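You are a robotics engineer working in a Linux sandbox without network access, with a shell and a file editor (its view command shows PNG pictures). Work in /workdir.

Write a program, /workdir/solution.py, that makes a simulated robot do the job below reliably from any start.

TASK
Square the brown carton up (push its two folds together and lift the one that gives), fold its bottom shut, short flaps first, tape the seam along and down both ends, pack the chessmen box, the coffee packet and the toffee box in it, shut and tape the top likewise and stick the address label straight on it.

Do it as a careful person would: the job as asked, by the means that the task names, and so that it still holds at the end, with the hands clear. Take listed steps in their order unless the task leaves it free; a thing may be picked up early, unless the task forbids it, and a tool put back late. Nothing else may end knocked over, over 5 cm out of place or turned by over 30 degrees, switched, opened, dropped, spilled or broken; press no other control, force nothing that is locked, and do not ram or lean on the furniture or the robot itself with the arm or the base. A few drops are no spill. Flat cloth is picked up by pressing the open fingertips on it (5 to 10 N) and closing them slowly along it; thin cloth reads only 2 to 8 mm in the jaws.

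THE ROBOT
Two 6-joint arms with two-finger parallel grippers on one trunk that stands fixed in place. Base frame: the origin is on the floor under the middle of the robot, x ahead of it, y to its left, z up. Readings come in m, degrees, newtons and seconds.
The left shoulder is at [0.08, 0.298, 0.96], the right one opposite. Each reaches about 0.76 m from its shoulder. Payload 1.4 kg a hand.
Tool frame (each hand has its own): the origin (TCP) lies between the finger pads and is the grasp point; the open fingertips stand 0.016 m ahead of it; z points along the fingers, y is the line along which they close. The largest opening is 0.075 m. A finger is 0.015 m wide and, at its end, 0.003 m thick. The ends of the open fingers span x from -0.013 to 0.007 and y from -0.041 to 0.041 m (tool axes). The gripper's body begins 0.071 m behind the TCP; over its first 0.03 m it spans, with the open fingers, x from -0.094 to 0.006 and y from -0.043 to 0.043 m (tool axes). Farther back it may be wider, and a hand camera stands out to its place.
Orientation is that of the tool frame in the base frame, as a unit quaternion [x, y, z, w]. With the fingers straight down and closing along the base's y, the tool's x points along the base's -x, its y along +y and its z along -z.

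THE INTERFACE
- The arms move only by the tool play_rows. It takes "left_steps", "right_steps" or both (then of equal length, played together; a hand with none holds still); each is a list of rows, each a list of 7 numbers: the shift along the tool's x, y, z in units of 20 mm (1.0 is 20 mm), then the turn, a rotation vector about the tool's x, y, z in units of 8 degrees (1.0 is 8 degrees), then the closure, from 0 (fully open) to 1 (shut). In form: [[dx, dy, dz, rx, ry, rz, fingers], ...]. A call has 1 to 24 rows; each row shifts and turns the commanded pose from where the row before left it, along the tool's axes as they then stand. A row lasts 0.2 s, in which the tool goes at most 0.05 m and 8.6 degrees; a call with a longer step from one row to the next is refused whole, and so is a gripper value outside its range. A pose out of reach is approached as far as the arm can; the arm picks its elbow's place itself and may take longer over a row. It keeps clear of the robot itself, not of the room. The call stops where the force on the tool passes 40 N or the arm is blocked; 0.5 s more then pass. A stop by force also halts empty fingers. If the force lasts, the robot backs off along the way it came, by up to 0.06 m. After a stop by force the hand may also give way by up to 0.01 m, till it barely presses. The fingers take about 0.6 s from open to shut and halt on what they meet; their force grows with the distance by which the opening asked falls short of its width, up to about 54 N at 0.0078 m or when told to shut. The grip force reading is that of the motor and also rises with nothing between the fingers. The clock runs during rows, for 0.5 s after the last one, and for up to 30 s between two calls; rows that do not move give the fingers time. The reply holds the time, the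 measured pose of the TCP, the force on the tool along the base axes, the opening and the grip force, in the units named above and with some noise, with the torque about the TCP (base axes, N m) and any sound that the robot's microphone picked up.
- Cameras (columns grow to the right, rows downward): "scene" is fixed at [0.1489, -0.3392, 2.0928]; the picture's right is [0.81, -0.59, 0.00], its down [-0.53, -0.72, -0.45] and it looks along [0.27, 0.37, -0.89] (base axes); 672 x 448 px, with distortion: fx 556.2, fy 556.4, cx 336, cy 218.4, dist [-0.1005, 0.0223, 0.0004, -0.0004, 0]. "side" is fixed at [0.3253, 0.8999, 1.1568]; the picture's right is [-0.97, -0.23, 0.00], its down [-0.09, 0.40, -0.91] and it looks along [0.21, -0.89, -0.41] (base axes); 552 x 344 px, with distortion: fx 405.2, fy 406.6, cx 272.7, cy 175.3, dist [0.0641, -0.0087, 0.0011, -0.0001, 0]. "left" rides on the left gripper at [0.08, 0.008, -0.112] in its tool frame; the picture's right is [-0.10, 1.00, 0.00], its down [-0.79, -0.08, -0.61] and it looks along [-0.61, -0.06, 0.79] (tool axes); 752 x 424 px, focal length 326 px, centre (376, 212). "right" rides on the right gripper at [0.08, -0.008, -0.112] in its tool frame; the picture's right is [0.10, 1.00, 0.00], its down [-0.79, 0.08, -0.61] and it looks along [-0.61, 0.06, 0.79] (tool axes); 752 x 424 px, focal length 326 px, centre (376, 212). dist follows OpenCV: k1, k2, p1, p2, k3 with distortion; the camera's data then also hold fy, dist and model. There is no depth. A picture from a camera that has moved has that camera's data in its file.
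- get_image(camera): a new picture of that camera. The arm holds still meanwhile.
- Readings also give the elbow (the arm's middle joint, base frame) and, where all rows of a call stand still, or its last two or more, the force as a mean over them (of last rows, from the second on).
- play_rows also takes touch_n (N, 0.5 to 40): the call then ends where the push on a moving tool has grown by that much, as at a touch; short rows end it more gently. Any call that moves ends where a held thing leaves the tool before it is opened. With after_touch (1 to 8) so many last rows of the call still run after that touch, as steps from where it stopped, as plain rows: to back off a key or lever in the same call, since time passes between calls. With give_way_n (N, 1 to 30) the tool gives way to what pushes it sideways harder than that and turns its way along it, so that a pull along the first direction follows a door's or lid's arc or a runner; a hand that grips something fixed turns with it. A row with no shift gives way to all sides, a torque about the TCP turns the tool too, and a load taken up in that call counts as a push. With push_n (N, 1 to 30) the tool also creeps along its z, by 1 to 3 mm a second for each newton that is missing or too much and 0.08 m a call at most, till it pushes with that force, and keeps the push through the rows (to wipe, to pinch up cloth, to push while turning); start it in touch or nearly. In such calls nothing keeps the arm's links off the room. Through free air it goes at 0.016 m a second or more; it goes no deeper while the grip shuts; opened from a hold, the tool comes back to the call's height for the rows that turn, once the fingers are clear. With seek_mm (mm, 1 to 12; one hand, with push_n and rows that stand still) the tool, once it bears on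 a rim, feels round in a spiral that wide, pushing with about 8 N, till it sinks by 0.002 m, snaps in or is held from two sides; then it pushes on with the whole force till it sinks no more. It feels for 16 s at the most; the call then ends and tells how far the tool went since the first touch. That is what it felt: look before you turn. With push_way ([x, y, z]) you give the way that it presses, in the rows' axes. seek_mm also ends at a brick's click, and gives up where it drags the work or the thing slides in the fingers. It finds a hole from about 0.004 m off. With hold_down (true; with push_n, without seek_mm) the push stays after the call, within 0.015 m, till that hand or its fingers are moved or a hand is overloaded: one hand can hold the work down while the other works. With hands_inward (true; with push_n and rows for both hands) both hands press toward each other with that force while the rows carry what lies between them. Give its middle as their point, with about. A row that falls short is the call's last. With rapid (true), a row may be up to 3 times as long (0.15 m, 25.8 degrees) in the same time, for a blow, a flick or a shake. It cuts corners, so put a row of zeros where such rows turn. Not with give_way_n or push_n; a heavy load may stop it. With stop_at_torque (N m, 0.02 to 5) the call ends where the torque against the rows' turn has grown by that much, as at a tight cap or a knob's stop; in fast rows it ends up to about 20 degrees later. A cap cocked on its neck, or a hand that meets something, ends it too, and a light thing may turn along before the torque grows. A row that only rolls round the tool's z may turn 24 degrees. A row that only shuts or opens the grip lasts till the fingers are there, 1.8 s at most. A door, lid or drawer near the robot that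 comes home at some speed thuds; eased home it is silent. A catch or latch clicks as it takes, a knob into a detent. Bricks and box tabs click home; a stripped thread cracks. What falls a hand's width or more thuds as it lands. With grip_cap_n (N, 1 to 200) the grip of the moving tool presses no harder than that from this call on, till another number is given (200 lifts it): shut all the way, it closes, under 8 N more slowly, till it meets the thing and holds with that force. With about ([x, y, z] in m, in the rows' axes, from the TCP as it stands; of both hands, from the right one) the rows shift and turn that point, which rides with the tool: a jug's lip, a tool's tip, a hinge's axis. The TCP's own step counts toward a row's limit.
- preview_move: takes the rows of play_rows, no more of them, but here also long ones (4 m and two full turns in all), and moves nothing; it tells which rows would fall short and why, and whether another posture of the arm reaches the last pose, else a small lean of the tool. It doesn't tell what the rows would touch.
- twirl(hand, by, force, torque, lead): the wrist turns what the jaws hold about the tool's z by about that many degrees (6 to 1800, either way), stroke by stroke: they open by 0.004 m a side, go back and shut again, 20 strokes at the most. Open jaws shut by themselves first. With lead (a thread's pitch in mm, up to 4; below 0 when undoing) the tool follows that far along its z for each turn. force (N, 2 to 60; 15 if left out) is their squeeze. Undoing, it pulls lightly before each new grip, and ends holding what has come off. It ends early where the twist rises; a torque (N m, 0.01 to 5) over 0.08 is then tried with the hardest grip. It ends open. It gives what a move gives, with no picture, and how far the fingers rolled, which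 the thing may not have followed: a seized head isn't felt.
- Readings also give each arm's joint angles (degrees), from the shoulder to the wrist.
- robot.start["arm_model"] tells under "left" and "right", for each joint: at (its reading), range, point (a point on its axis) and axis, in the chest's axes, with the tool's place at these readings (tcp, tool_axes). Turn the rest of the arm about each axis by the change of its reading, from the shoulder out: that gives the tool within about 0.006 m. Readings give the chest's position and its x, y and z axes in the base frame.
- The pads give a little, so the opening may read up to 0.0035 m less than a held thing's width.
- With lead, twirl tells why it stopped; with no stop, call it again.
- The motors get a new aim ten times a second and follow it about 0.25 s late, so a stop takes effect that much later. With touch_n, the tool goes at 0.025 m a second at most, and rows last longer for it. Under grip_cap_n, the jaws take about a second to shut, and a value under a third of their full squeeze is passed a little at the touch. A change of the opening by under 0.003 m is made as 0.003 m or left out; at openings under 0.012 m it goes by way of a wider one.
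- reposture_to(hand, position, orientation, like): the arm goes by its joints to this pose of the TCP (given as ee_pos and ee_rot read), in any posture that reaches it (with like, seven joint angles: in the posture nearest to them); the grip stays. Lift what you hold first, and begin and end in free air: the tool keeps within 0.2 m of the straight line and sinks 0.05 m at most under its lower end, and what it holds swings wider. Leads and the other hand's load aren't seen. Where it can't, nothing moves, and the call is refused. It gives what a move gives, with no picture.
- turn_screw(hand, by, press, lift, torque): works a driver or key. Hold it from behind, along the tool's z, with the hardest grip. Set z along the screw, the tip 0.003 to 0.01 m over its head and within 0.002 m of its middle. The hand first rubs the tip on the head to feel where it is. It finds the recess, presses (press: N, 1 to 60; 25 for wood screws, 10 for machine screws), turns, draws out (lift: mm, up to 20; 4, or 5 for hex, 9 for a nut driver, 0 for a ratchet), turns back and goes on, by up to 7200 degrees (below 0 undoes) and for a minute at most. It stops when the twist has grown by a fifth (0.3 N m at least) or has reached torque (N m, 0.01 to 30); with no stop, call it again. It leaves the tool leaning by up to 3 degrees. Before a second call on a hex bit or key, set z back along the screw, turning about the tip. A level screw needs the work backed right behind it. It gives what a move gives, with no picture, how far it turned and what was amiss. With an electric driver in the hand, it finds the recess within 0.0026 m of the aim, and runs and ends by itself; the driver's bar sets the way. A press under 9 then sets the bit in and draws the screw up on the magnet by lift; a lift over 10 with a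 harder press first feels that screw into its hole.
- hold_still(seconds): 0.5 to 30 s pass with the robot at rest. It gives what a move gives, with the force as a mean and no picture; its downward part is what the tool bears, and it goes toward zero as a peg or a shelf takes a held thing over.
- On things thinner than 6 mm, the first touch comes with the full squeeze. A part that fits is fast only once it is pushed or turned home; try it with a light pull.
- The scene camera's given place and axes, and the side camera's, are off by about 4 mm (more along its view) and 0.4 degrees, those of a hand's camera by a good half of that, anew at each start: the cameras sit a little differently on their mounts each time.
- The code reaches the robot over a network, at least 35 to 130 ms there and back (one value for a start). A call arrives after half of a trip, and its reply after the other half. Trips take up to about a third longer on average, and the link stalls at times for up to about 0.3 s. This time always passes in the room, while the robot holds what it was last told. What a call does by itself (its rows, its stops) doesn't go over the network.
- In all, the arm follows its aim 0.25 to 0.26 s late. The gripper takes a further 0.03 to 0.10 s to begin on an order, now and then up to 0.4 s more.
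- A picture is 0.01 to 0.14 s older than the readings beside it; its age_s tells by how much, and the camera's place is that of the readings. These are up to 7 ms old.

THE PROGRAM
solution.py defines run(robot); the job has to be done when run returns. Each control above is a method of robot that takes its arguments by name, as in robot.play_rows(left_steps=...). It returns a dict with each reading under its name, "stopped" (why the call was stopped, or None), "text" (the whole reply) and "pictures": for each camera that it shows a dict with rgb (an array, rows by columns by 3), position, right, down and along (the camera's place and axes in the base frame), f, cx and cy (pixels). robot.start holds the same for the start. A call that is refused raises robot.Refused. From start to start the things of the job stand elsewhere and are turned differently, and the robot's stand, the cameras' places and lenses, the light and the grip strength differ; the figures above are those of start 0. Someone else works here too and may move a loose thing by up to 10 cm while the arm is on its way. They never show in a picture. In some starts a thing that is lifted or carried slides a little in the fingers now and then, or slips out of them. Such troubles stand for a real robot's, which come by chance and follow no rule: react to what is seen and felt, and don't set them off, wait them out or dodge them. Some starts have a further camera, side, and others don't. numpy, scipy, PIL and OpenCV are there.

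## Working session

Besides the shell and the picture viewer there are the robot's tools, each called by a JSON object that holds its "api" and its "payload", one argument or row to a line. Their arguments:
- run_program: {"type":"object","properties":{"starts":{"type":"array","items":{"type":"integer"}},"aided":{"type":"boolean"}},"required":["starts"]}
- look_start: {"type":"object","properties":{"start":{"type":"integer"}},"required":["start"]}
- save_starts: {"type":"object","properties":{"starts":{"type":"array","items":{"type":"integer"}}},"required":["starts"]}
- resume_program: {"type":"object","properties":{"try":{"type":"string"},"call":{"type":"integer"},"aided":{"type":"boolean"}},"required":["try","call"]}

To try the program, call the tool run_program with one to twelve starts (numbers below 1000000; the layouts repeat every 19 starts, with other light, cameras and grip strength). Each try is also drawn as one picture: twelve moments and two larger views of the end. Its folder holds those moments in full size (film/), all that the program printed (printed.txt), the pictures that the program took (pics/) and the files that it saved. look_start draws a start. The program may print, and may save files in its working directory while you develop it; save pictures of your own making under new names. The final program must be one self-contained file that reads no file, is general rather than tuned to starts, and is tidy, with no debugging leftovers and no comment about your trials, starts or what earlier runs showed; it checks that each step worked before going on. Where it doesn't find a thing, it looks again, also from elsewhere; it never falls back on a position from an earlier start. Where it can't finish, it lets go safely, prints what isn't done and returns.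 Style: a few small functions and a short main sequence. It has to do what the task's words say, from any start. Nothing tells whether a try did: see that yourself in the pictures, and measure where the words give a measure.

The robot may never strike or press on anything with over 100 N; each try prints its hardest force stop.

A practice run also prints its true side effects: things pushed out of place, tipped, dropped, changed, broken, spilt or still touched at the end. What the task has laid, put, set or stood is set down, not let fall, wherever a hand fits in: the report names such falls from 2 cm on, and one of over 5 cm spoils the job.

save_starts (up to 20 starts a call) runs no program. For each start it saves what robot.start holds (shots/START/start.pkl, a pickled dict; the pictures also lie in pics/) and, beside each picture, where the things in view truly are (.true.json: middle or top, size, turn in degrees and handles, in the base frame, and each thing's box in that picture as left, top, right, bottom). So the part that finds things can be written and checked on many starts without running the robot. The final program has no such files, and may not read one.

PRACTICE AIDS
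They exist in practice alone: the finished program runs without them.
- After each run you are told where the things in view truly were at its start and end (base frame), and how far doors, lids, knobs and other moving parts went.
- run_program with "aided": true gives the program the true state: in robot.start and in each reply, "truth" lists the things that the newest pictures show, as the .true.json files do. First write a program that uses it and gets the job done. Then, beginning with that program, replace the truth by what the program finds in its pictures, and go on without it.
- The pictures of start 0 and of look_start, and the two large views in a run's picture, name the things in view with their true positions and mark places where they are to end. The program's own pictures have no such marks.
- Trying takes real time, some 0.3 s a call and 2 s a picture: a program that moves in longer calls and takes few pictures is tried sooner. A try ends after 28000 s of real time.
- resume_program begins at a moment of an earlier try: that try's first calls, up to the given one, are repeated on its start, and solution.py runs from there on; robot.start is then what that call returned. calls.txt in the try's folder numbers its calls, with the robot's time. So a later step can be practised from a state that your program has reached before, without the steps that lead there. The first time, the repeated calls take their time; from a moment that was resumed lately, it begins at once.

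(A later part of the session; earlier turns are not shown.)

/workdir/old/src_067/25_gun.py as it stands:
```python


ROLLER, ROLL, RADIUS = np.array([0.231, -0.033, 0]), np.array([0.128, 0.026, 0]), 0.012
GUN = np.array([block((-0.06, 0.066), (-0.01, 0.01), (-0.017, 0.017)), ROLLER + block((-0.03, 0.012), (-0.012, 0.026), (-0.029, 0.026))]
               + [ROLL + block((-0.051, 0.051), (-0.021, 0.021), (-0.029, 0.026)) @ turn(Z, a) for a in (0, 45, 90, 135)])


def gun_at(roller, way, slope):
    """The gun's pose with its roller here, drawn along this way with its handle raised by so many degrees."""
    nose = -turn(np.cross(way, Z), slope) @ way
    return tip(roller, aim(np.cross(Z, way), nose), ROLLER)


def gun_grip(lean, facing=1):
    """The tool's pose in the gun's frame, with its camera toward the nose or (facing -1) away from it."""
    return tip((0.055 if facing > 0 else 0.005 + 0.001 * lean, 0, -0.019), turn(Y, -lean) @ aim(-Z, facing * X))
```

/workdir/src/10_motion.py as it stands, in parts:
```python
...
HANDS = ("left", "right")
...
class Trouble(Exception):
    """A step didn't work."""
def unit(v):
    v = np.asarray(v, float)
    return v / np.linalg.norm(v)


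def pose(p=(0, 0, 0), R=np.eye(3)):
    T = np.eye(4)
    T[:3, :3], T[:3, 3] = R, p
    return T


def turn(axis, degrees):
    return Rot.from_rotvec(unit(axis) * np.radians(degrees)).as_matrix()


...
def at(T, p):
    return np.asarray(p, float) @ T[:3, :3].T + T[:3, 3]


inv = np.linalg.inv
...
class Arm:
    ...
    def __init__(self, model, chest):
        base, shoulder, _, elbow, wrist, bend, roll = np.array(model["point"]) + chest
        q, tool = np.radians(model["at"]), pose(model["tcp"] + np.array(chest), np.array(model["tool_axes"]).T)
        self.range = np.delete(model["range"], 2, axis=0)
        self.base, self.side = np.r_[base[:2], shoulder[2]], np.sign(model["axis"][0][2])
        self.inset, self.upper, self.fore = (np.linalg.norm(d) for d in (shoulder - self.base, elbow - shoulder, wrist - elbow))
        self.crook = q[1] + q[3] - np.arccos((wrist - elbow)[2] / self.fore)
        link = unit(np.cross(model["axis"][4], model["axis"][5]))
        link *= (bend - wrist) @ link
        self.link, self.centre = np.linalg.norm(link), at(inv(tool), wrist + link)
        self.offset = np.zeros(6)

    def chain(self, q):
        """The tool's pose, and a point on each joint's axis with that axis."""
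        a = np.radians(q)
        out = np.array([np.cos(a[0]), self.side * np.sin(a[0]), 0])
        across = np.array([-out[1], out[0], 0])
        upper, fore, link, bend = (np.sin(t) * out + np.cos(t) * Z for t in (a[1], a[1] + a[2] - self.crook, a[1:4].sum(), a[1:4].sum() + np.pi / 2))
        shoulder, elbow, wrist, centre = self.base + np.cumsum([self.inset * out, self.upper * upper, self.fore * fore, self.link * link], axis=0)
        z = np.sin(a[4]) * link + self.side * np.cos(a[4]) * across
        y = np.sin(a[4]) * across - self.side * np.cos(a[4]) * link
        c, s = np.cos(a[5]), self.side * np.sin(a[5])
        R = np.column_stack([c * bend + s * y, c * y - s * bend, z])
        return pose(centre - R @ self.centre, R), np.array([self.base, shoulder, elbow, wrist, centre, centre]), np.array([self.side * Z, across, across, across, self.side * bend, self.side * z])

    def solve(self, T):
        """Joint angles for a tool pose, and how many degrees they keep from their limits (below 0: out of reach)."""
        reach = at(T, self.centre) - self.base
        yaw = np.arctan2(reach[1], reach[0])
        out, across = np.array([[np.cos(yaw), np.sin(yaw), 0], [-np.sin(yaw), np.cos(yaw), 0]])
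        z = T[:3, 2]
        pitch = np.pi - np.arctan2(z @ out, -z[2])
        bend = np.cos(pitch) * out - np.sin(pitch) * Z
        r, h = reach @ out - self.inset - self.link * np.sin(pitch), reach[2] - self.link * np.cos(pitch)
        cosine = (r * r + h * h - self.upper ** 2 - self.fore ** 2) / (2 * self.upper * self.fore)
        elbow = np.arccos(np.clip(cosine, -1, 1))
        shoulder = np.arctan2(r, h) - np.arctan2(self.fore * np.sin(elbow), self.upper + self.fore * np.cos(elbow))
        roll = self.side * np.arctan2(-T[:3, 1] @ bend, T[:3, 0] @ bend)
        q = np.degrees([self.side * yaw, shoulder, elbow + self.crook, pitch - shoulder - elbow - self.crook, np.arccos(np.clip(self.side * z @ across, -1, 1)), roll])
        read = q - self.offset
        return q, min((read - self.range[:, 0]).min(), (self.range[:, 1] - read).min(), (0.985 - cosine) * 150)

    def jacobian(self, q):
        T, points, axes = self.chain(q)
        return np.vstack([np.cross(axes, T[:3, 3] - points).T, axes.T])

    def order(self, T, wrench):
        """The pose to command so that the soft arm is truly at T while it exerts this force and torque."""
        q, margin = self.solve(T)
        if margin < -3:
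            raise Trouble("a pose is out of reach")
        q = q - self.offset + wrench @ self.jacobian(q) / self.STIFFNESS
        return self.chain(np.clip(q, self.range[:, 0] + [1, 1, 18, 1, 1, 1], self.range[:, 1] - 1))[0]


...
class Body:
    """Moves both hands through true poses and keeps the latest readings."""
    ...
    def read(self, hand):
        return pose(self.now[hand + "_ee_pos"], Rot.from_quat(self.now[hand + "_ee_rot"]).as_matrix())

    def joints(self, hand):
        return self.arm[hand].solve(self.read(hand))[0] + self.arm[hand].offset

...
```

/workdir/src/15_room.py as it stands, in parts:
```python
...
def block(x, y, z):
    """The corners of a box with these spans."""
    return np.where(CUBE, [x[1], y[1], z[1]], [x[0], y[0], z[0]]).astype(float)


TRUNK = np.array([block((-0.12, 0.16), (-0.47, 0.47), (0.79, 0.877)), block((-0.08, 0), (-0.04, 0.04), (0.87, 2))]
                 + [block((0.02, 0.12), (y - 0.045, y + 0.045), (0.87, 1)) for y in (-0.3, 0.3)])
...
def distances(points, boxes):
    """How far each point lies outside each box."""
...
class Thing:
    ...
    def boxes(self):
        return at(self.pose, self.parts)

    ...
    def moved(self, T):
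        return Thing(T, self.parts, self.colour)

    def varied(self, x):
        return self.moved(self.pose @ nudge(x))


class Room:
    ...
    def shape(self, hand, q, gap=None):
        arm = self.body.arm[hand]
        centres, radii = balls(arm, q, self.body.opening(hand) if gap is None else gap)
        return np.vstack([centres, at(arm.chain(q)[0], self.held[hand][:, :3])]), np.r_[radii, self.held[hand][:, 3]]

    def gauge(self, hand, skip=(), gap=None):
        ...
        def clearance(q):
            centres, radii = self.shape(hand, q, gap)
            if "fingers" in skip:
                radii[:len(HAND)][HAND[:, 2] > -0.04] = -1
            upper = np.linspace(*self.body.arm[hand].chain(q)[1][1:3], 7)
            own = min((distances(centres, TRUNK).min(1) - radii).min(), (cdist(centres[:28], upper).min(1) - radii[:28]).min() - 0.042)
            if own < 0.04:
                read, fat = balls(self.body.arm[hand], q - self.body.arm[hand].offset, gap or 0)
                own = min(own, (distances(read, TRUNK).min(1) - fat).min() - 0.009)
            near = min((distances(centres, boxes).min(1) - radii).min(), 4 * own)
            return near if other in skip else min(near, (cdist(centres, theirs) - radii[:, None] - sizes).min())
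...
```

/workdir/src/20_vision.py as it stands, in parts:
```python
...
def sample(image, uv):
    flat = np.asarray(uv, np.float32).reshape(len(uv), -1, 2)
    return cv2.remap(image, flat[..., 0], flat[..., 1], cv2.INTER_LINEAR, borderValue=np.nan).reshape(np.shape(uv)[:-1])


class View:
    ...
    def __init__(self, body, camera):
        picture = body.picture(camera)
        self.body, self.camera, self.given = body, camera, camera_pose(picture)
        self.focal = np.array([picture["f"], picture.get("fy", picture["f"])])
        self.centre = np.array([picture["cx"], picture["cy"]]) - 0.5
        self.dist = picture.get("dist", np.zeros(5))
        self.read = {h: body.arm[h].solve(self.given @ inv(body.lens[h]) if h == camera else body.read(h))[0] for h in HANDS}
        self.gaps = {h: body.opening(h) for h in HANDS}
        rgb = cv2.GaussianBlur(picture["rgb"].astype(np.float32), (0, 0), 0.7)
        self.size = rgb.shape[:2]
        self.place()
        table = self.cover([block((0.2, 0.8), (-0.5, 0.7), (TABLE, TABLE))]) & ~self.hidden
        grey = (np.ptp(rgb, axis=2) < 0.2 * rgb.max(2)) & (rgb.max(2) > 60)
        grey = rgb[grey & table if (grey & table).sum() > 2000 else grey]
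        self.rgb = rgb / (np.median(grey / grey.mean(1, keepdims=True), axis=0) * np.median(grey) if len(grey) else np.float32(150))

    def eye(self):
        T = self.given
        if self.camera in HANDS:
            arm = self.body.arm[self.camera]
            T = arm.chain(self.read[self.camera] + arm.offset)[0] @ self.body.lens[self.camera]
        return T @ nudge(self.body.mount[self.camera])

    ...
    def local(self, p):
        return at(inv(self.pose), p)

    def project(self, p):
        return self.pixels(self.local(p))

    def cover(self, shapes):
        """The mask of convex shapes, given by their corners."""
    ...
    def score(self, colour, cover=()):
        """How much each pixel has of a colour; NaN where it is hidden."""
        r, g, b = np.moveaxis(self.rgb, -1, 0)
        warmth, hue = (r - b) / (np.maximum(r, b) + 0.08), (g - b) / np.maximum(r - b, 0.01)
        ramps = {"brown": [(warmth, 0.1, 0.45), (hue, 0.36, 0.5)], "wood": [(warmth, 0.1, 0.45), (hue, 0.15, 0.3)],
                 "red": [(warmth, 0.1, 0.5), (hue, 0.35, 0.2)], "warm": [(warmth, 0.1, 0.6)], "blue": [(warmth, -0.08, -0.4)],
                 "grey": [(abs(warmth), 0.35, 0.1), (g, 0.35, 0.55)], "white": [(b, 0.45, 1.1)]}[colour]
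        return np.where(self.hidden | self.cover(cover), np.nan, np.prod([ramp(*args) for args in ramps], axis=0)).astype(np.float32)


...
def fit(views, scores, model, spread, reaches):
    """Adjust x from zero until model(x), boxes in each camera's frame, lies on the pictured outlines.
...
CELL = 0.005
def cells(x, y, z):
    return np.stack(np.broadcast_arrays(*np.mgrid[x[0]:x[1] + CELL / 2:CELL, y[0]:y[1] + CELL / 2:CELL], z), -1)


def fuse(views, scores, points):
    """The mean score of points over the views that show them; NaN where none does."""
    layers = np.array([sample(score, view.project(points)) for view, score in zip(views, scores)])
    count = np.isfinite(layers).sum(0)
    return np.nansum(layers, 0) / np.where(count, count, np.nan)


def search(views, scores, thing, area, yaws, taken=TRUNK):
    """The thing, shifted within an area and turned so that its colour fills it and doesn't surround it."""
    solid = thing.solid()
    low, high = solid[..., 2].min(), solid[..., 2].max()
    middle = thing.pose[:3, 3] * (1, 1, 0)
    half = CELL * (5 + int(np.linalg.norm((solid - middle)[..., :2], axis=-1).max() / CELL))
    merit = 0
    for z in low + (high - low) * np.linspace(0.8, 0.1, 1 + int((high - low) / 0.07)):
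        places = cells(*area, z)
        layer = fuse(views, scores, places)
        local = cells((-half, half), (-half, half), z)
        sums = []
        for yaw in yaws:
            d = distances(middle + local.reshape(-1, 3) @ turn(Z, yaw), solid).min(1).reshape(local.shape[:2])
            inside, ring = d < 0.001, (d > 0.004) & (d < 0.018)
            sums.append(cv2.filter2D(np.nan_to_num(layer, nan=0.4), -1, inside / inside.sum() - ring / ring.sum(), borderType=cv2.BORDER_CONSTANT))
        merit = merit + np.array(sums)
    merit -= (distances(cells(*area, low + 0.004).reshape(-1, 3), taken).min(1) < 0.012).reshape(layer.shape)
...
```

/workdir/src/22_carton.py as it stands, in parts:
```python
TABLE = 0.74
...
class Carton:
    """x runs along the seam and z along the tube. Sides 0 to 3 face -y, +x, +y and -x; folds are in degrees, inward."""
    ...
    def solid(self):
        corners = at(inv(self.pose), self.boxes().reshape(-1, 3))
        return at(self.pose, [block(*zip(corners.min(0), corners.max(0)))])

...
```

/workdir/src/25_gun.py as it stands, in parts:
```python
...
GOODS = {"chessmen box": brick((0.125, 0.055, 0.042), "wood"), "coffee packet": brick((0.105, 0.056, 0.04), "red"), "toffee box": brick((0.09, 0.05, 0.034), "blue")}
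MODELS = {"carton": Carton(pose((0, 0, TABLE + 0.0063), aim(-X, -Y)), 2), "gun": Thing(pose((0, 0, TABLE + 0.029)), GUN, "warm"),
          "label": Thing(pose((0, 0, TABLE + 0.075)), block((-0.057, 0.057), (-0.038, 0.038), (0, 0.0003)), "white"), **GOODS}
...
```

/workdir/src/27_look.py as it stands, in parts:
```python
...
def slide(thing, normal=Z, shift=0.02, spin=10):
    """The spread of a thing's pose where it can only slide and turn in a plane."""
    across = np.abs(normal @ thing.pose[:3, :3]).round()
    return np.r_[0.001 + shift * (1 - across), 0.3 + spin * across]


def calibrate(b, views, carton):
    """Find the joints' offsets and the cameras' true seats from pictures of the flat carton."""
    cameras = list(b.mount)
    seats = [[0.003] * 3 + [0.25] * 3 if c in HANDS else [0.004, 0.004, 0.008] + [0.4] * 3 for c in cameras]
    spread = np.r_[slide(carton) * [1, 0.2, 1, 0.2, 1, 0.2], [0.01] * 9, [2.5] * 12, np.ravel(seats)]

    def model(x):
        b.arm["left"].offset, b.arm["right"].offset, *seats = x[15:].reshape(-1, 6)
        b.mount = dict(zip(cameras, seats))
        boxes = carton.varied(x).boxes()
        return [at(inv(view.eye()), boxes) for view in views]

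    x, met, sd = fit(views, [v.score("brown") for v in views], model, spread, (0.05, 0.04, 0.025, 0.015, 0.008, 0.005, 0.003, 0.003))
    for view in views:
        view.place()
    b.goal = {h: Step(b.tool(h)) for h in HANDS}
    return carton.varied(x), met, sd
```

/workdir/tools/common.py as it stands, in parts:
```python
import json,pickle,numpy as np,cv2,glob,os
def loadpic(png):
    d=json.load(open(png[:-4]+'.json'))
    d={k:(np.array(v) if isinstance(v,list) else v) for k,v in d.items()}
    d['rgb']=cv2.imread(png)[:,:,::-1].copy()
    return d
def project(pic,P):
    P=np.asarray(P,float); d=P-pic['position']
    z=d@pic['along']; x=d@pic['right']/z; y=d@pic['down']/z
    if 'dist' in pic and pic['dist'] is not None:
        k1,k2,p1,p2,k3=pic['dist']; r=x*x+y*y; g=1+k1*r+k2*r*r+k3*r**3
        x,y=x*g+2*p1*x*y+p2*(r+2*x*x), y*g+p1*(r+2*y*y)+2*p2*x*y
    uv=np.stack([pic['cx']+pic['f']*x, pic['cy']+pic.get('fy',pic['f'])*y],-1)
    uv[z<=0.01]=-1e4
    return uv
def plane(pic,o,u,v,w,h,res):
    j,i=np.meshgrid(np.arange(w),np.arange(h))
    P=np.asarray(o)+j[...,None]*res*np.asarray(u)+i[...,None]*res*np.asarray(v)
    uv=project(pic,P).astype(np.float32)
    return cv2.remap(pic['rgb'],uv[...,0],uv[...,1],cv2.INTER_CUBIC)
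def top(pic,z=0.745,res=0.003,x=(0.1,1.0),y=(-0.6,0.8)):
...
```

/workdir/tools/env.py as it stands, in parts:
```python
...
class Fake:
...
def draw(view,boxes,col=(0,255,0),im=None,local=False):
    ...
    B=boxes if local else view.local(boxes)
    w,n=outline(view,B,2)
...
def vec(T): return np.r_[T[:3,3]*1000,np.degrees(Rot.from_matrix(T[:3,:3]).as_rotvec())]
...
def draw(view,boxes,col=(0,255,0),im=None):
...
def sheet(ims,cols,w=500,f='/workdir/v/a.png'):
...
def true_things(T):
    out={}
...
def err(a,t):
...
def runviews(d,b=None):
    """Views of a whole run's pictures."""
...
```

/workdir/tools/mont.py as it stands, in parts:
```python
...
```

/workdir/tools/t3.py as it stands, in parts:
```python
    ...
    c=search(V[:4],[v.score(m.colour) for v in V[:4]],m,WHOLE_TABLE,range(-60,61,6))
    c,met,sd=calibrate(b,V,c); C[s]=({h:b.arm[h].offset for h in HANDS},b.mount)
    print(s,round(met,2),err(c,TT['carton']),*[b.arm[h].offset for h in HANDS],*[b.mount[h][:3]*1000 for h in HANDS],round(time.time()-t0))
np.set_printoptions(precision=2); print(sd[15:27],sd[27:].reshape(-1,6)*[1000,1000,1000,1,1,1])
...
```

```bash
cd /workdir && python3 - <<'E'
def sub(p,*pairs):
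    s=open(p).read()
    for a,b in pairs:
        assert a in s,(p,a); s=s.replace(a,b)
    open(p,'w').write(s)
open('tools/sub.py','w').write('''def sub(p,*pairs):
    p='/workdir/'+p; s=open(p).read()
    for a,b in zip(pairs[::2],pairs[1::2]):
        assert a in s,(p,a); s=s.replace(a,b)
    open(p,'w').write(s)
''')
sub('src/10_motion.py',("self.offset = np.zeros(6)","self.offset, self.shift = np.zeros(6), np.zeros(3)"),
("shoulder, elbow, wrist, centre = self.base + np.cumsum([self.inset * out,","base, shoulder, elbow, wrist, centre = self.base + np.cumsum([self.shift, self.inset * out,"),
("np.array([self.base, shoulder,","np.array([base, shoulder,"),
("at(T, self.centre) - self.base\n","at(T, self.centre) - self.base - self.shift\n"),
("    def jacobian(",'''    def sense(self, T):
        """The true joint angles at which the robot reads this pose."""
        return self.solve(pose(self.shift) @ T)[0] + self.offset

    def jacobian('''),
("return self.chain(np.clip(","return pose(-self.shift) @ self.chain(np.clip("),
("self.arm[hand].solve(self.read(hand))[0] + self.arm[hand].offset","self.arm[hand].sense(self.read(hand))"))
sub('src/15_room.py',("distances(read, TRUNK)","distances(read - self.body.arm[hand].shift, TRUNK)"))
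sub('src/20_vision.py',("{h: body.arm[h].solve(self.given @ inv(body.lens[h]) if h == camera else body.read(h))[0] for h in HANDS}","{h: arm.sense(self.given @ inv(body.lens[h]) if h == camera else body.read(h)) - arm.offset for h, arm in body.arm.items()}"))
sub('src/27_look.py',("[2.5] * 12, np.ravel","[0.5, 0.6, 0.6, 2.5, 2.5, 2.5] * 2, [0.01, 0.005, 0.003] * 2, np.ravel"),
('''.offset, *seats = x[15:].reshape(-1, 6)
''','''.offset, shifts, *seats = x[15:].reshape(-1, 6)
        b.arm["left"].shift, b.arm["right"].shift = shifts.reshape(2, 3)
'''))
sub('tools/t3.py',("{h:b.arm[h].offset for h in HANDS}","{h:(b.arm[h].offset,b.arm[h].shift) for h in HANDS}"),("*[b.mount[h][:3]*1000 for h in HANDS]","*[(b.arm[h].shift*1000).round() for h in HANDS],*[(b.mount[h][:3]*1000).round() for h in HANDS]"),(",b.mount)",",b.mount,c.pose)"))
E
python3 tools/t3.py
```

```text
0 0.88 [-5.9  0.5  0.1 -0.4] [-0.4  0.   0.4  1.3 -0.8 -5.9] [-0.   0.6 -0.2 -0.5  0.4  2.3] [ 4. -2. -2.] [-5. -2.  1.] [ 1.  0. -4.] [-3. -1.  1.] 3
1 0.85 [-3.3 -2.4  0.  -0.4] [-0.3  0.2  0.3  1.4 -1.   0.2] [-0.5  0.8  0.   2.4 -1.6  1.6] [ 7. -0.  1.] [13. -8.  1.] [ 5.  0. -1.] [-2. -2. -2.] 3
2 0.86 [-3.6  2.5  0.1  0.2] [ 0.1 -0.2  0.8  3.4  1.1 -0.3] [-0.3  1.   0.1 -0.4 -2.4  0.8] [14.  1. -3.] [ 1. -6.  2.] [ 0. -3.  1.] [-3. -1.  0.] 3
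3 0.84 [ 6.3 -3.7  0.  -0. ] [ 0.   0.4 -0.3 -3.2 -1.1 -1.5] [-0.1  1.  -0.6 -3.3  1.1 -1.9] [-6. -0.  3.] [-8. -2.  3.] [-1.  1.  3.] [-2.  1. -1.] 3
4 0.89 [ 1.1  0.5  0.  -0.2] [ 0.1  0.6  0.2  0.6 -0.6  1.4] [ 0.8  0.1  0.3 -2.7  3.5  2.8] [10.  2. -2.] [-8. -1.  3.] [ 1.  0. -3.] [-1. -3.  2.] 3
5 0.87 [0.3 1.8 0.  0.2] [ 0.3  0.3 -0.1 -0.   3.3 -3.6] [-0.2  0.6 -0.4 -2.6 -0.2 -4. ] [ 3. -8.  2.] [-10.   1.   1.] [ 1. -0.  3.] [0. 1. 3.] 3
7 0.8 [ 1.6  3.9 -0.1  0. ] [-0.1  0.1 -0.2 -2.4  1.9 -2.7] [-0.3  0.2  0.6 -0.  -2.5  1.6] [-10.  -4.   1.] [ 9. -4. -0.] [-0. -1.  1.] [1. 1. 2.] 3
8 0.87 [-4.4  1.6  0.1 -0. ] [ 0.1  0.1  0.9  1.9  0.2 -1.5] [ 0.2  0.6 -0.6  1.9 -0.6 -0.5] [10.  2.  3.] [ 6. -3. -3.] [ 2. -2. -4.] [-3.  1.  1.] 3
11 0.9 [-0.6 -0.2  0.  -0.3] [-0.  -0.  -0.1 -3.1 -0.9 -2.7] [-0.3  0.5 -0.1 -1.7 -0.9 -1.5] [-11.   3.   1.] [-6. -2.  3.] [ 0. -2. -3.] [ 2. -1. -2.] 3
13 0.8 [-2.1 -3.3  0.  -0.7] [ 0.3  0.1  0.2 -0.6  0.1 -0.1] [ 0.5  0.8 -0.5  2.2  2.2 -2.4] [ 1. -0.  1.] [ 8. -1.  0.] [ 0. -0. -2.] [-1. -4.  2.] 3
14 0.79 [ 2.4 -0.7  0.1 -0.4] [ 0.3  1.3  0.1 -3.4  0.6  2.6] [ 0.5  0.1 -0.1  1.3  2.4 -1.1] [-5. -1.  3.] [ 6.  1. -4.] [ 2.  1. -4.] [ 1. -1.  1.] 3
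16 0.83 [-2.9 -2.2  0.   0.1] [-0.7  0.2  0.2 -0.3 -3.5 -1.7] [-0.8  0.7  0.1  0.8 -3.4 -1.4] [3. 6. 2.] [ 5. -9.  2.] [ 3.  1. -2.] [-1. -2. -4.] 3
[0.25 0.18 0.15 0.19 0.03 0.27 0.23 0.13 0.16 0.17 0.04 0.26] [[3.85 3.04 0.81 0.   0.   0.  ]
 [3.71 3.72 2.67 0.2  0.18 0.24]
 [0.8  0.7  0.52 0.09 0.16 0.2 ]
 [0.92 0.89 0.57 0.11 0.17 0.21]
 [3.45 2.22 3.26 0.13 0.24 0.21]]
```

```bash
cd /workdir && cat >> src/27_look.py <<'E'


def find_table(views):
    places = cells((0, 0.7), (-0.8, 1), TABLE)
    grey = np.ma.masked_invalid(fuse(views, [v.score("grey") for v in views], places))
    near = (grey[4:] - grey[:-4])[:90, 80:290].mean(1).argmax() + 2
    rise = (grey[:, 4:] - grey[:, :-4])[near + 5:].mean(0)
    right, left = places[0, [rise[:95].argmax() + 2, rise[280:].argmin() + 282], 1]
    return Thing(np.eye(4), block((places[near, 0, 0], 1), (right, left), (0.5, TABLE)))


def cloud(views):
    """Points of printed detail that two hand cameras' pictures agree on."""
    marks, points = [], []
    for view in views:
        mask = view.cover([block((0.5, 1), (-0.2, 0.55), (TABLE, 1.02))]) & ~view.hidden
        keys, looks = cv2.SIFT_create(700, contrastThreshold=0.02).detectAndCompute(np.uint8(np.clip(170 * view.rgb.mean(2), 0, 255)), np.uint8(mask))
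        if view.camera in HANDS and len(keys) > 1:
            marks.append((view.pose[:3, 3], np.c_[(cv2.KeyPoint_convert(keys) - view.centre) / view.focal, np.ones(len(keys))] @ view.pose[:3, :3].T, looks))
    for (p, rays_p, looks_p), (q, rays_q, looks_q) in combinations(marks, 2):
        for first, second in cv2.BFMatcher().knnMatch(looks_p, looks_q, 2):
            if first.distance < 0.8 * second.distance:
                u, v = unit(rays_p[first.queryIdx]), unit(rays_q[first.trainIdx])
                s, t = np.linalg.lstsq(np.c_[u, -v], q - p, rcond=None)[0]
                if u @ v < 0.98 and np.linalg.norm(p + s * u - q - t * v) < 0.003:
                    points.append(p + s * u)
    return np.reshape(points, (-1, 3))


def find_leaflet(views):
    points = cloud(views)
    points = points[distances(points, np.array([block((0.5, 1.1), (-0.25, 0.6), (TABLE + 0.05, 1.02))]))[:, 0] < 0]
    if len(points) < 10:
        raise Trouble("the leaflet isn't found")
    planes = [(np.abs((points - p) @ turn(Z, yaw) @ turn(Y, 28) @ X) < 0.005, yaw) for p in points[::1 + len(points) // 100] for yaw in range(-25, 26)]
    on, yaw = max(planes, key=lambda plane: plane[0].sum())
    x, y, z = (points[on] @ turn(Z, yaw)).T
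    right, left = np.percentile(y, (2, 98))
    foot = turn(Z, yaw) @ (np.median(x - (z - TABLE) * np.tan(np.radians(28))), (right + left) / 2, TABLE)
    half = max(0.21, 0.38 - (left - right) / 2)
    return Thing(pose(foot, turn(Z, yaw)), block((0, 0.03), (-half, half), (0, 0.3)) @ turn(Y, -28))
E
sed -i '/^LEAFLET/d' src/25_gun.py
cat >> tools/env.py <<'E'
def survey68(s):
    C=pickle.load(open('/workdir/v/cal68.pkl','rb'))[s]; b=Body(Fake(s))
    for h in HANDS: b.arm[h].offset,b.arm[h].shift=C[0][h]
    b.mount=C[1]; b,V,T=runviews(f'068_start{s}',b); return b,V,T,Carton(C[2],2)
E
cat > tools/t6.py <<'E'
exec(open('/workdir/tools/env.py').read())
import time
np.set_printoptions(precision=1); ims=[]; W={}
for s in (0,1,2,3,4,5,7,8,11,13,14,16):
    b,V,T,c=survey68(s); TT=true_things(T); t0=time.time(); G=TT['carton'].pose@inv(c.pose)
    th=dict(carton=c,table=find_table(V),leaflet=find_leaflet(V)); o=[]; t1=time.time()
    for n,m in list(MODELS.items())[1:]:
        sc=[v.score(m.colour) for v in V]; (x0,y0,_),(x1,y1,_)=th['table'].parts[0][[0,7]]
        f=search(V,sc,m,((x0,0.85),(y0,y1)),range(-90,90,10) if n in GOODS else range(-48,49,6),np.concatenate([t.solid() for k,t in th.items() if k!='table']))
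        x,met,sd=fit(V,sc,lambda x:[v.local(f.varied(x).boxes()) for v in V],slide(f),(.015,.008,.004,.003)); th[n]=f=f.varied(x)
        o.append(f"{err(f.moved(G@f.pose),TT[n])[[0,1,3]].round().astype(int)} {met:.2f}")
    L=th['leaflet']; print(s,x0.round(2),y0.round(2),y1.round(2),(L.pose[:2,3]*1000).round(),round(vec(L.pose)[5]),L.size[1].round(2),*o,round(t1-t0),round(time.time()-t1))
    v=[v for v in V if v.camera=='scene'][0]; im=None
    for t in th.values(): im=draw(v,t.boxes()*(t is not th['table'])+(t is th['table'])*(t.boxes()*[1,1,0]+TABLE*Z),im=im)
    ims.append(im); W[s]={n:(t.pose,getattr(t,'parts',None)) for n,t in th.items()}
sheet(ims,4,480); pickle.dump(W,open('/workdir/v/worlds.pkl','wb'))
E
python3 tools/t6.py
```

```text
0 0.28 -0.38 0.82 [766. 319.] 2 0.59 [2 2 0] 0.35 [2 2 1] 0.89 [-307  842   22] 0.07 [0 2 0] 0.66 [4 1 1] 0.44 2 1
1 0.19 -0.49 0.72 [636. 114.] 4 0.56 [2 1 0] 0.44 [ 0  1 -1] 0.60 [3 0 1] 0.48 [-2  1 -1] 0.64 [-1 -1  1] 0.47 1 1
2 0.24 -0.48 0.72 [675. 148.] 4 0.42 [3 0 1] 0.38 [1 1 1] 0.64 [-259  855  -52] 0.04 [-3  1  1] 0.48 [1 0 0] 0.56 1 1
3 0.2 -0.44 0.76 [660.  57.] 9 0.42 [4 1 1] 0.41 [0 2 0] 0.74 [-2  2  0] 0.51 [-1  2 -1] 0.55 [1 0 0] 0.56 1 1
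4 0.14 -0.43 0.77 [624. 211.] -2 0.5 [3 0 1] 0.37 [2 2 0] 0.75 [1 2 1] 0.73 [-1  4  2] 0.65 [ 1 -1  0] 0.48 1 1
5 0.14 -0.43 0.77 [560. 310.] 2 0.51 [3 3 0] 0.38 [0 2 0] 0.74 [-2  1 -1] 0.62 [-5 -3  0] 0.58 [-1  0 -1] 0.64 1 1
7 0.14 -0.43 0.76 [602. 162.] 3 0.44 [1 2 0] 0.41 [4 0 0] 0.57 [-291 1054   10] 0.12 [-2  5  0] 0.58 [ 4  1 -2] 0.44 1 1
8 0.29 -0.44 0.77 [752. 133.] 2 0.42 [5 1 0] 0.36 [1 1 0] 0.71 [-346  989  -63] 0.08 [3 1 1] 0.51 [0 2 1] 0.50 1 1
11 0.34 -0.38 0.82 [816. 279.] -1 0.52 [2 2 0] 0.41 [4 3 0] 0.91 [-380  921   72] 0.06 [ 1  3 -1] 0.51 [-24   6  -1] 0.19 1 1
13 0.14 -0.34 0.86 [626. 213.] 2 0.42 [-1  2  1] 0.39 [ 3 -1  0] 0.81 [-253  841    8] 0.11 [1 4 2] 0.58 [ -2  13 -40] 0.22 1 1
14 0.14 -0.54 0.72 [607. 149.] 5 0.48 [3 0 0] 0.35 [4 1 1] 0.74 [2 3 0] 0.55 [3 5 0] 0.52 [2 1 0] 0.38 1 1
16 0.24 -0.49 0.72 [713. 163.] 0 0.47 [4 2 0] 0.41 [1 0 1] 0.70 [-1 -2  2] 0.63 [-1  0 -1] 0.78 [ 1  0 -1] 0.50 1 1
```

View /workdir/v/a.png

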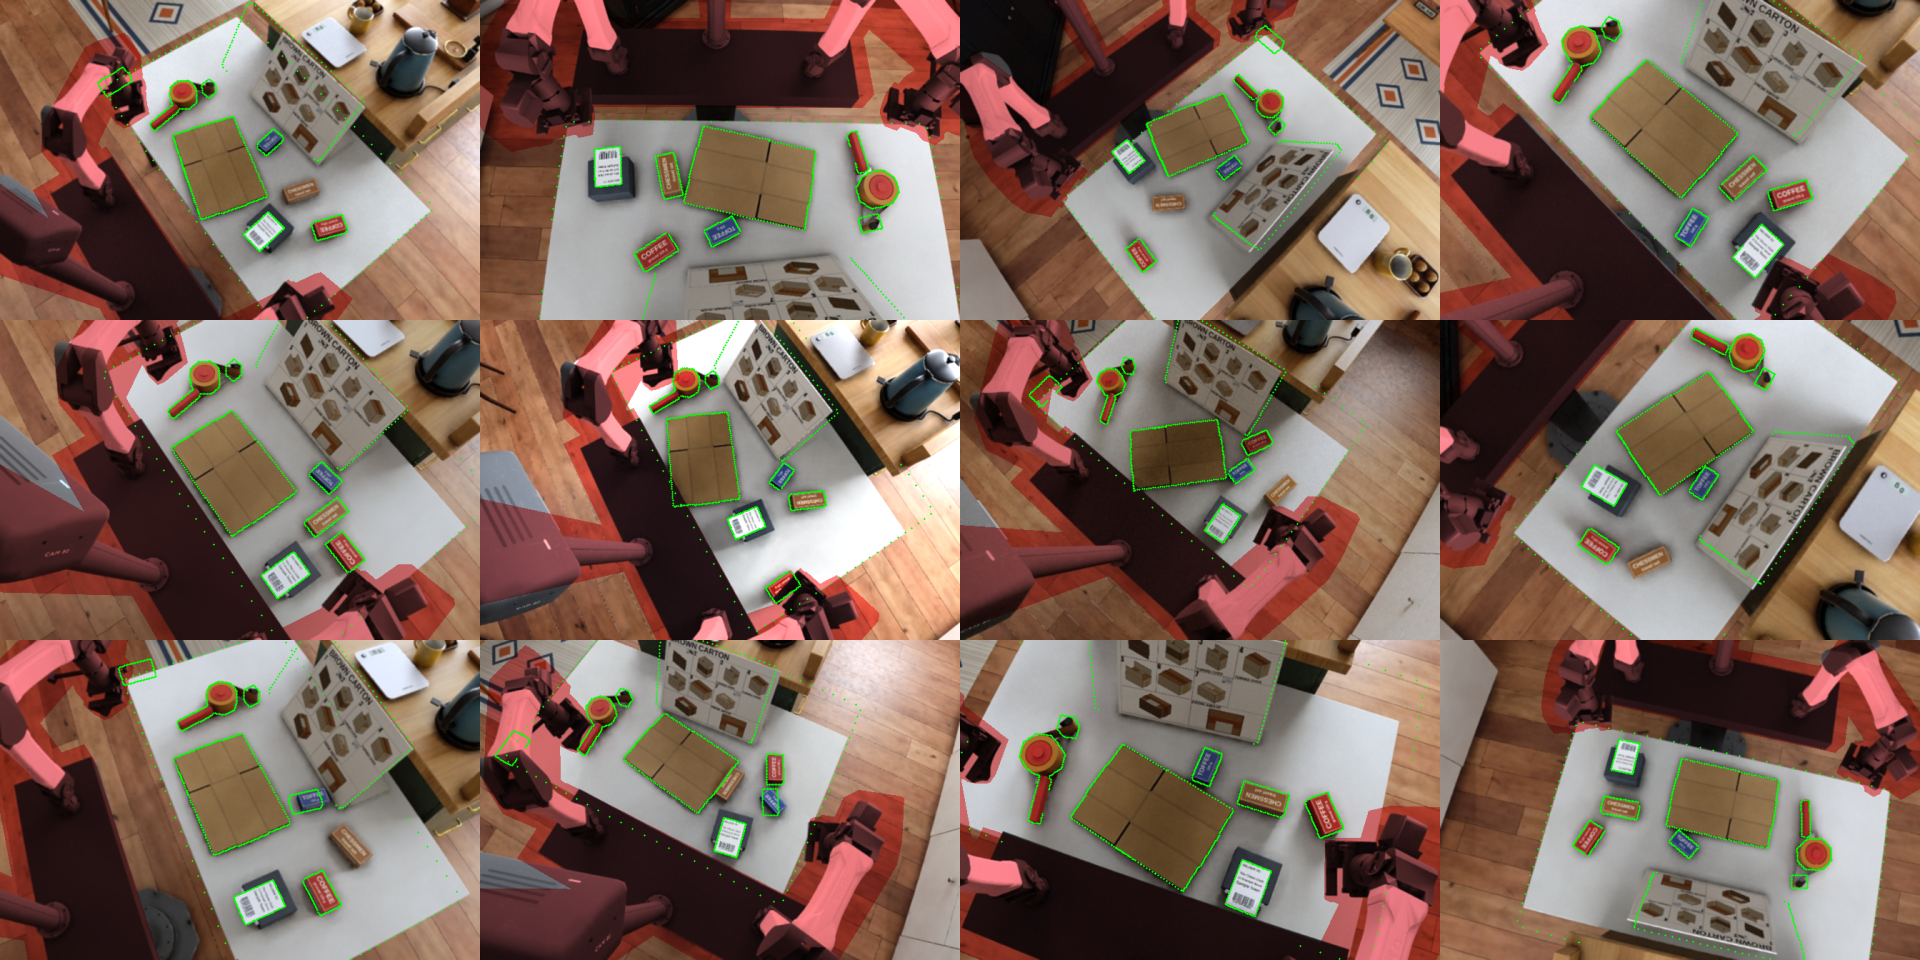

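```bash
cd /workdir && python3 - <<'E'
import sys; sys.path.insert(0,'tools')
from sub import sub
s=open('src/20_vision.py').read(); s=s[:s.index('def fuse(')]+'''def fuse(views, scores, points):
    """The mean score of points over the views that show them, the steeper the weightier; NaN where none does."""
    layers = np.array([sample(score, view.project(points)) for view, score in zip(views, scores)])
    rays = np.array([view.pose[:3, 3] - points for view in views]) ** 2
    weights = np.isfinite(layers) * (rays[..., 2] / rays.sum(-1)) ** 2
    return np.nansum(layers * weights, 0) / np.where(weights.any(0), weights.sum(0), np.nan)


def search(views, scores, thing, area, yaws, taken=TRUNK):
    """The thing, shifted within an area and turned so that its colour fills it and doesn't surround it."""
    solid, middle = thing.solid(), thing.pose[:3, 3] * (1, 1, 0)
    low, high = solid[..., 2].min(), solid[..., 2].max()
    n = 5 + int(np.linalg.norm((solid - middle)[..., :2], axis=-1).max() / CELL)
    rim, places = np.array([-n, n]) * CELL, cells(*area, low + 0.004)
    merit = np.tile(-1.0 * (distances(places.reshape(-1, 3), taken).min(1) < 0.012).reshape(places.shape[:2]), (len(yaws), 1, 1))
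    for z in low + (high - low) * np.linspace(0.8, 0.1, 1 + int((high - low) / 0.07)):
        layer, local = np.nan_to_num(fuse(views, scores, cells(*(area + rim), z)), nan=0.4), cells(rim, rim, z)
        for sums, yaw in zip(merit, yaws):
            d = distances(middle + local.reshape(-1, 3) @ turn(Z, yaw), solid).min(1).reshape(local.shape[:2])
            inside, ring = d < 0.001, (d > 0.004) & (d < 0.018)
            sums += cv2.filter2D(layer, -1, inside / inside.sum() - ring / ring.sum())[n:, n:][:len(sums), :sums.shape[1]]
    k, i, j = np.unravel_index(merit.argmax(), merit.shape)
    return thing.moved(pose(places[i, j] * (1, 1, 0), turn(Z, yaws[k])) @ pose(-middle) @ thing.pose)
'''
open('src/20_vision.py','w').write(s)
sub('src/20_vision.py','(warmth, -0.08, -0.4)','(warmth, -0.14, -0.42)')
sub('src/27_look.py','np.percentile(y, (2, 98))','np.sort(y)[[1, -2]]','max(0.21, 0.38 -','max(0.215, 0.39 -')
E
sed -i 's/^sheet(ims,4,480); //' tools/t6.py; python3 tools/t6.py
```

```text
0 0.28 -0.38 0.82 [766. 316.] 2 0.61 [2 2 0] 0.35 [2 2 1] 0.89 [2 1 0] 0.60 [0 2 0] 0.66 [ 5 -1 -3] 0.37 1 2
1 0.19 -0.49 0.71 [637. 102.] 4 0.56 [2 1 0] 0.43 [ 0  1 -1] 0.60 [3 0 1] 0.48 [-2  1 -1] 0.64 [ 0 -2  1] 0.40 1 2
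2 0.24 -0.49 0.72 [674. 148.] 4 0.43 [3 0 1] 0.38 [1 1 1] 0.64 [0 2 1] 0.58 [-3  1  1] 0.48 [2 0 1] 0.42 1 2
3 0.2 -0.44 0.76 [660.  57.] 9 0.44 [4 1 1] 0.41 [0 2 0] 0.74 [-2  2  0] 0.51 [-1  2 -1] 0.55 [1 0 0] 0.52 1 2
4 0.14 -0.44 0.76 [624. 206.] -2 0.51 [3 0 1] 0.36 [2 2 0] 0.75 [1 2 1] 0.74 [-1  4  2] 0.66 [ 2 -1 -1] 0.44 1 2
5 0.14 -0.43 0.77 [560. 294.] 2 0.45 [3 3 0] 0.38 [0 2 0] 0.74 [-2  1 -1] 0.62 [-5 -3  0] 0.58 [-1  0 -1] 0.63 1 2
7 0.14 -0.43 0.76 [602. 164.] 3 0.44 [1 2 0] 0.41 [4 0 0] 0.57 [1 4 0] 0.42 [-2  5  0] 0.58 [ 4  0 -1] 0.42 1 2
8 0.29 -0.43 0.77 [752. 133.] 2 0.44 [5 1 0] 0.36 [1 1 0] 0.71 [-1  3 -1] 0.65 [3 0 1] 0.48 [0 2 1] 0.45 1 2
11 0.34 -0.38 0.82 [816. 279.] -1 0.54 [2 2 0] 0.41 [4 3 0] 0.91 [-1  5  0] 0.56 [ 1  3 -1] 0.51 [ 3 -2 -2] 0.45 1 2
13 0.14 -0.34 0.86 [626. 202.] 2 0.43 [-1  1  1] 0.39 [ 3 -1  0] 0.81 [-254  856    8] 0.11 [0 4 1] 0.59 [1 0 8] 0.51 1 2
14 0.14 -0.49 0.72 [607. 150.] 5 0.51 [3 0 0] 0.36 [4 1 1] 0.74 [2 4 0] 0.55 [3 5 0] 0.52 [3 0 0] 0.38 1 2
16 0.24 -0.49 0.72 [713. 162.] 0 0.49 [4 2 0] 0.41 [1 0 1] 0.69 [-1 -2  2] 0.62 [-1  0 -1] 0.77 [ 2  2 -1] 0.37 1 2
```

```bash
cd /workdir && cat exp/e12.py exp/gun.py exp/e20.py exp/e21.py exp/e22.py exp/tp2.py exp/e23.py
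```

```text
def test(b,room):
    cstate(b,room,'',('scene','side'))
    K=park16(b,room)
    square(b,room); cstate(b,room,'',('side',))
    stand(b,room,pose((0.40,0.13,0.8657),turn(Z,48))); check(b,room,'stood')
    fold_short(b,room); fold_long(b,room)
    B=take16(b,room,K); cstate(b,room,'',('side',)); b.cams=('side',); tape(b,room,B)
def gtrue(b):
    for c in ('side','scene'):
        b.picture(c)
        for t in b.truth or []:
            if 'gun' in t['name']: print('   gun',{k:v for k,v in t.items() if k not in('box','name','size')}); return
def park16(b,room):
    G=pose((0.415,0.406,0.769),turn(Z,10)); K=pose((0.33,0.62,0.769),turn(Z,-35))
    A=gun_grip(35,-1); B=gun_grip(10)
    print([round(b.arm['left'].solve(T)[1]) for T in (G@A,K@A,K@B,up(K@B,0.06))])
    b.closure['left']=0.3; room.travel('left',up(G@A,0.07)); b.move(left=G@A,speed=0.08); b.grip('left',1,5,grip_cap_n=200); show(b,'grip',['left'])
    b.load['left']=(3,at(inv(A),(0.1,0.01,0)))
    b.move(left=[up(G@A,0.04),up(K@A,0.04)],rest=3); show(b,'carry',['left']); gtrue(b)
    b.move(left=K@A,speed=0.05); b.load['left']=(0,Z); b.grip('left',0.3,3); b.move(left=up(K@A,0.08))
    room.things['gun']=Thing(K,GUN); gtrue(b)
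    return K
def take16(b,room,K):
    B=gun_grip(10)
    b.closure['left']=0.3; room.travel('left',up(K@B,0.07)); b.move(left=K@B,speed=0.08); b.grip('left',1,5,grip_cap_n=200); show(b,'grip',['left'])
    b.load['left']=(3,at(inv(B),(0.1,0.01,0)))
    b.move(left=up(K@B,0.06),rest=3); show(b,'lift',['left'])
    del room.things['gun']; room.held['left']=np.c_[at(inv(B),[ROLL,ROLLER,(0.19,0,0),(-0.045,0,0)]),[0.058,0.03,0.035,0.022]]
    return B
def have16(b,room):
    B=gun_grip(10); b.load['left']=(3,at(inv(B),(0.1,0.01,0)))
    del room.things['gun']; room.held['left']=np.c_[at(inv(B),[ROLL,ROLLER,(0.19,0,0),(-0.045,0,0)]),[0.058,0.03,0.035,0.022]]
    return B
FIRST=102
def test(b,room):
    K=pose((0.33,0.62,0.769),turn(Z,-35)); room.things['gun']=Thing(K,GUN)
    room.things['carton']=Carton(pose((0.407,0.138,0.8657),turn(Z,47)),90,[0]*4,[90]*4)
    if not hasattr(b,'dry'): b.settle('left'); b.settle('right')
    b.cams=('side',)
    lay(b,room,pose((0.44,0.11,TABLE),turn(Z,103)))
    print(room.things['carton'].pose)
    if not hasattr(b,'dry'): cstate(b,room,'',('side','scene'))
    room.things['carton']=room.things['carton'].renamed(aim(-X,-Y))
    room.travel('left',pose((0.33,0.45,0.98),DOWN))
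    stand(b,room,pose((0.40,0.13,0.7945),turn(Z,48))); check(b,room,'stood')
FIRST=130
def gshow(b,room,name,upd=True):
    if hasattr(b,'dry'): return
    for c in ('scene','side','left'):
        b.picture(c)
        for t in b.truth:
            if t['name']==name:
                print('   ',name,t['centre'],t['yaw'],t.get('tilt'))
                if upd: room.things[name]=brick(pose(t['centre'],turn(Z,t['yaw'])),GOODS[name])
                return
def test(b,room):
    K=pose((0.33,0.62,0.769),turn(Z,-35)); room.things['gun']=Thing(K,GUN)
    for n in GOODS: room.things[n]=room.things.pop(n.split()[0].replace('men',''))
    c=room.things['carton']=Carton(pose((0.40,0.13,0.7945),turn(Z,48)),90,[90]*4,[0]*4)
    if hasattr(b,'dry'): put('right',c.flap(0,0)@HOLD); b.goal['right']=Step(c.flap(0,0)@HOLD); b.closure['right']=1
    else: b.settle('left'); b.goal['right']=Step(c.flap(0,0)@HOLD); b.told['right']=b.arm['right'].order(b.goal['right'].T,np.zeros(6))
    c=room.things['carton']=c.moved(pose((0.38,0.26,0.7945),turn(Z,48)))
    b.move(right=c.flap(0,0)@HOLD,speed=0.08); check(b,room,'slid')
    b.grip('right',0.5,2); b.move(right=back(c.flap(0,0)@HOLD,0.06))
    REST=dict(right=pose((0.3,-0.3,0.97),leaning(0,10)),left=pose((0.3,0.45,0.98),leaning(20,10)))
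    room.travel('right',REST['right'])
    for name,across,floor in zip(GOODS,(0.036,-0.036,0),(0,0,0.042)):
        h=shift(b,room,name,[pose((0.47,0.09,TABLE),turn(Z,48))]); room.travel(h,REST[h]); gshow(b,room,name)
        if not hasattr(b,'dry'): cstate(b,room,'',('scene','side'))
        b.cams=('side',)
        stow(b,room,name,across,floor); room.travel('left',REST['left']); gshow(b,room,name,False)
FIRST=213
def test(b,room):
    K=pose((0.33,0.62,0.769),turn(Z,-35)); room.things['gun']=Thing(K,GUN)
    for n in ('chess','coffee','toffee'): del room.things[n]
    c=room.things['carton']=Carton(pose((0.381,0.259,0.793),turn(Z,48)),90,[90]*4,[0]*4)
    dry=hasattr(b,'dry')
    if dry: put('right',pose((0.3,-0.3,0.97),leaning(0,10)))
    else: b.settle('left'); b.settle('right')
    b.closure['right']=0.5
    room.travel('right',back(c.flap(0,0)@HOLD,0.06)); b.move(right=c.flap(0,0)@HOLD,speed=0.08); b.grip('right',1,4,grip_cap_n=200)
    c=room.things['carton']=c.moved(pose((0.40,0.13,0.793),turn(Z,48)))
    b.move(right=c.flap(0,0)@HOLD,speed=0.08); check(b,room,'slid')
    if not dry: cstate(b,room,'',('scene','side'))
    fold_short(b,room); fold_long(b,room)
    B=take16(b,room,K)
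    if not dry: cstate(b,room,'',('side',))
    tape(b,room,B)
def setup(b,room,x,z,slope,force=(0,0,0),hold=-0.02):
    c=room.things['carton']=Carton(pose((0.396,0.144,0.792),turn(Z,49)),90,[90]*4,[90]*4)
    for n in ('chess','coffee','toffee'): del room.things[n]
    B=have16(b,room)
    def roller(x, z, slope, force=(0, 0, 0)):
        return Step(c.pose @ gun_at((x, 0, z + RIM[0] + CARD), X, slope) @ B, c.pose[:3, :3] @ force, at(inv(B), ROLLER))
    def go(*a,**k):
        b.move(left=roller(*a),speed=0.03,**k); C=up(c.pose,RIM[0]+CARD); s=''
        for t in b.now.get('truth') or []:
            if 'gun' in t['name']:
                m=at(inv(C),t['centre'])[[0,2]]; h=t['handles'][0]; h=at(inv(C),h if not isinstance(h,dict) else h['centre'])[[0,2]]
                z=complex(*(m-h))/complex(0.093,-0.017); z/=abs(z); p=complex(*m)+z*complex(0.231-0.093,0.05)
                s=f"true {p.real*1000:.0f} {p.imag*1000:.0f} slope {np.degrees(np.angle(-z)):.0f}"
        print(b.robot.n,np.round(a[:3],3),(at(inv(C)@b.tool('left')@inv(B),ROLLER)*1000).round(),s,(b.force('left')@C[:3,:3]).round(),b.now.get('heard'))
    s=b.goal['left']=roller(x,z,slope,force); b.told['left']=b.arm['left'].order(s.T,s.wrench+Step(s.T,3*Z,b.load['left'][1]).wrench)
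    s=b.goal['right']=Step(holder(c,hold),-18*Z); b.told['right']=b.arm['right'].order(s.T,s.wrench)
    b.closure.update(left=1,right=0)
    return c,B,go
END=LONG/2+CARD+RADIUS
FIRST=266
def test(b,room):
    c,B,go=setup(b,room,END+0.012,RADIUS,45)
    go(END+0.012,-0.008,43); go(END+0.012,-0.025,40); go(END,-0.025,40); go(END,-0.025,40,-6*X); go(END,-0.04,40,-6*X); go(END,-0.062,40,-6*X); go(END,-0.062,55,-6*X); go(END+0.005,-0.062,55); go(END+0.04,-0.05,55)
    b.move(right=[b.goal['right'].T,up(b.goal['right'].T,0.04)])
    room.travel('right',pose((0.3,-0.2,0.97),leaning(0,10)))
    K=pose((0.33,0.62,0.769),turn(Z,-35))
    room.travel('left',up(K@B,0.05)); b.move(left=K@B,speed=0.05); let_go(b,room,'left',0.055); b.move(left=up(K@B,0.08)); room.things['gun']=Thing(K,GUN)
    for side,h,az in ((1,'left',-60),(1,'right',120),(3,'right',60)):
        T=lookat(at(c.wall(side),(0,0,0)),turn(Z,az)@(1,0,-0.8),0.2,-Z)
        if b.arm[h].solve(T)[1]>0 and room.gauge(h)(b.arm[h].solve(T)[0])>0.01: room.travel(h,T,rest=2); b.picture(h)
        else: print('no',side,h)
    room.travel('left',pose((0.3,0.5,0.98),leaning(30,10))); room.travel('right',pose((0.3,-0.3,0.97),leaning(0,10))); b.picture('side')
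```

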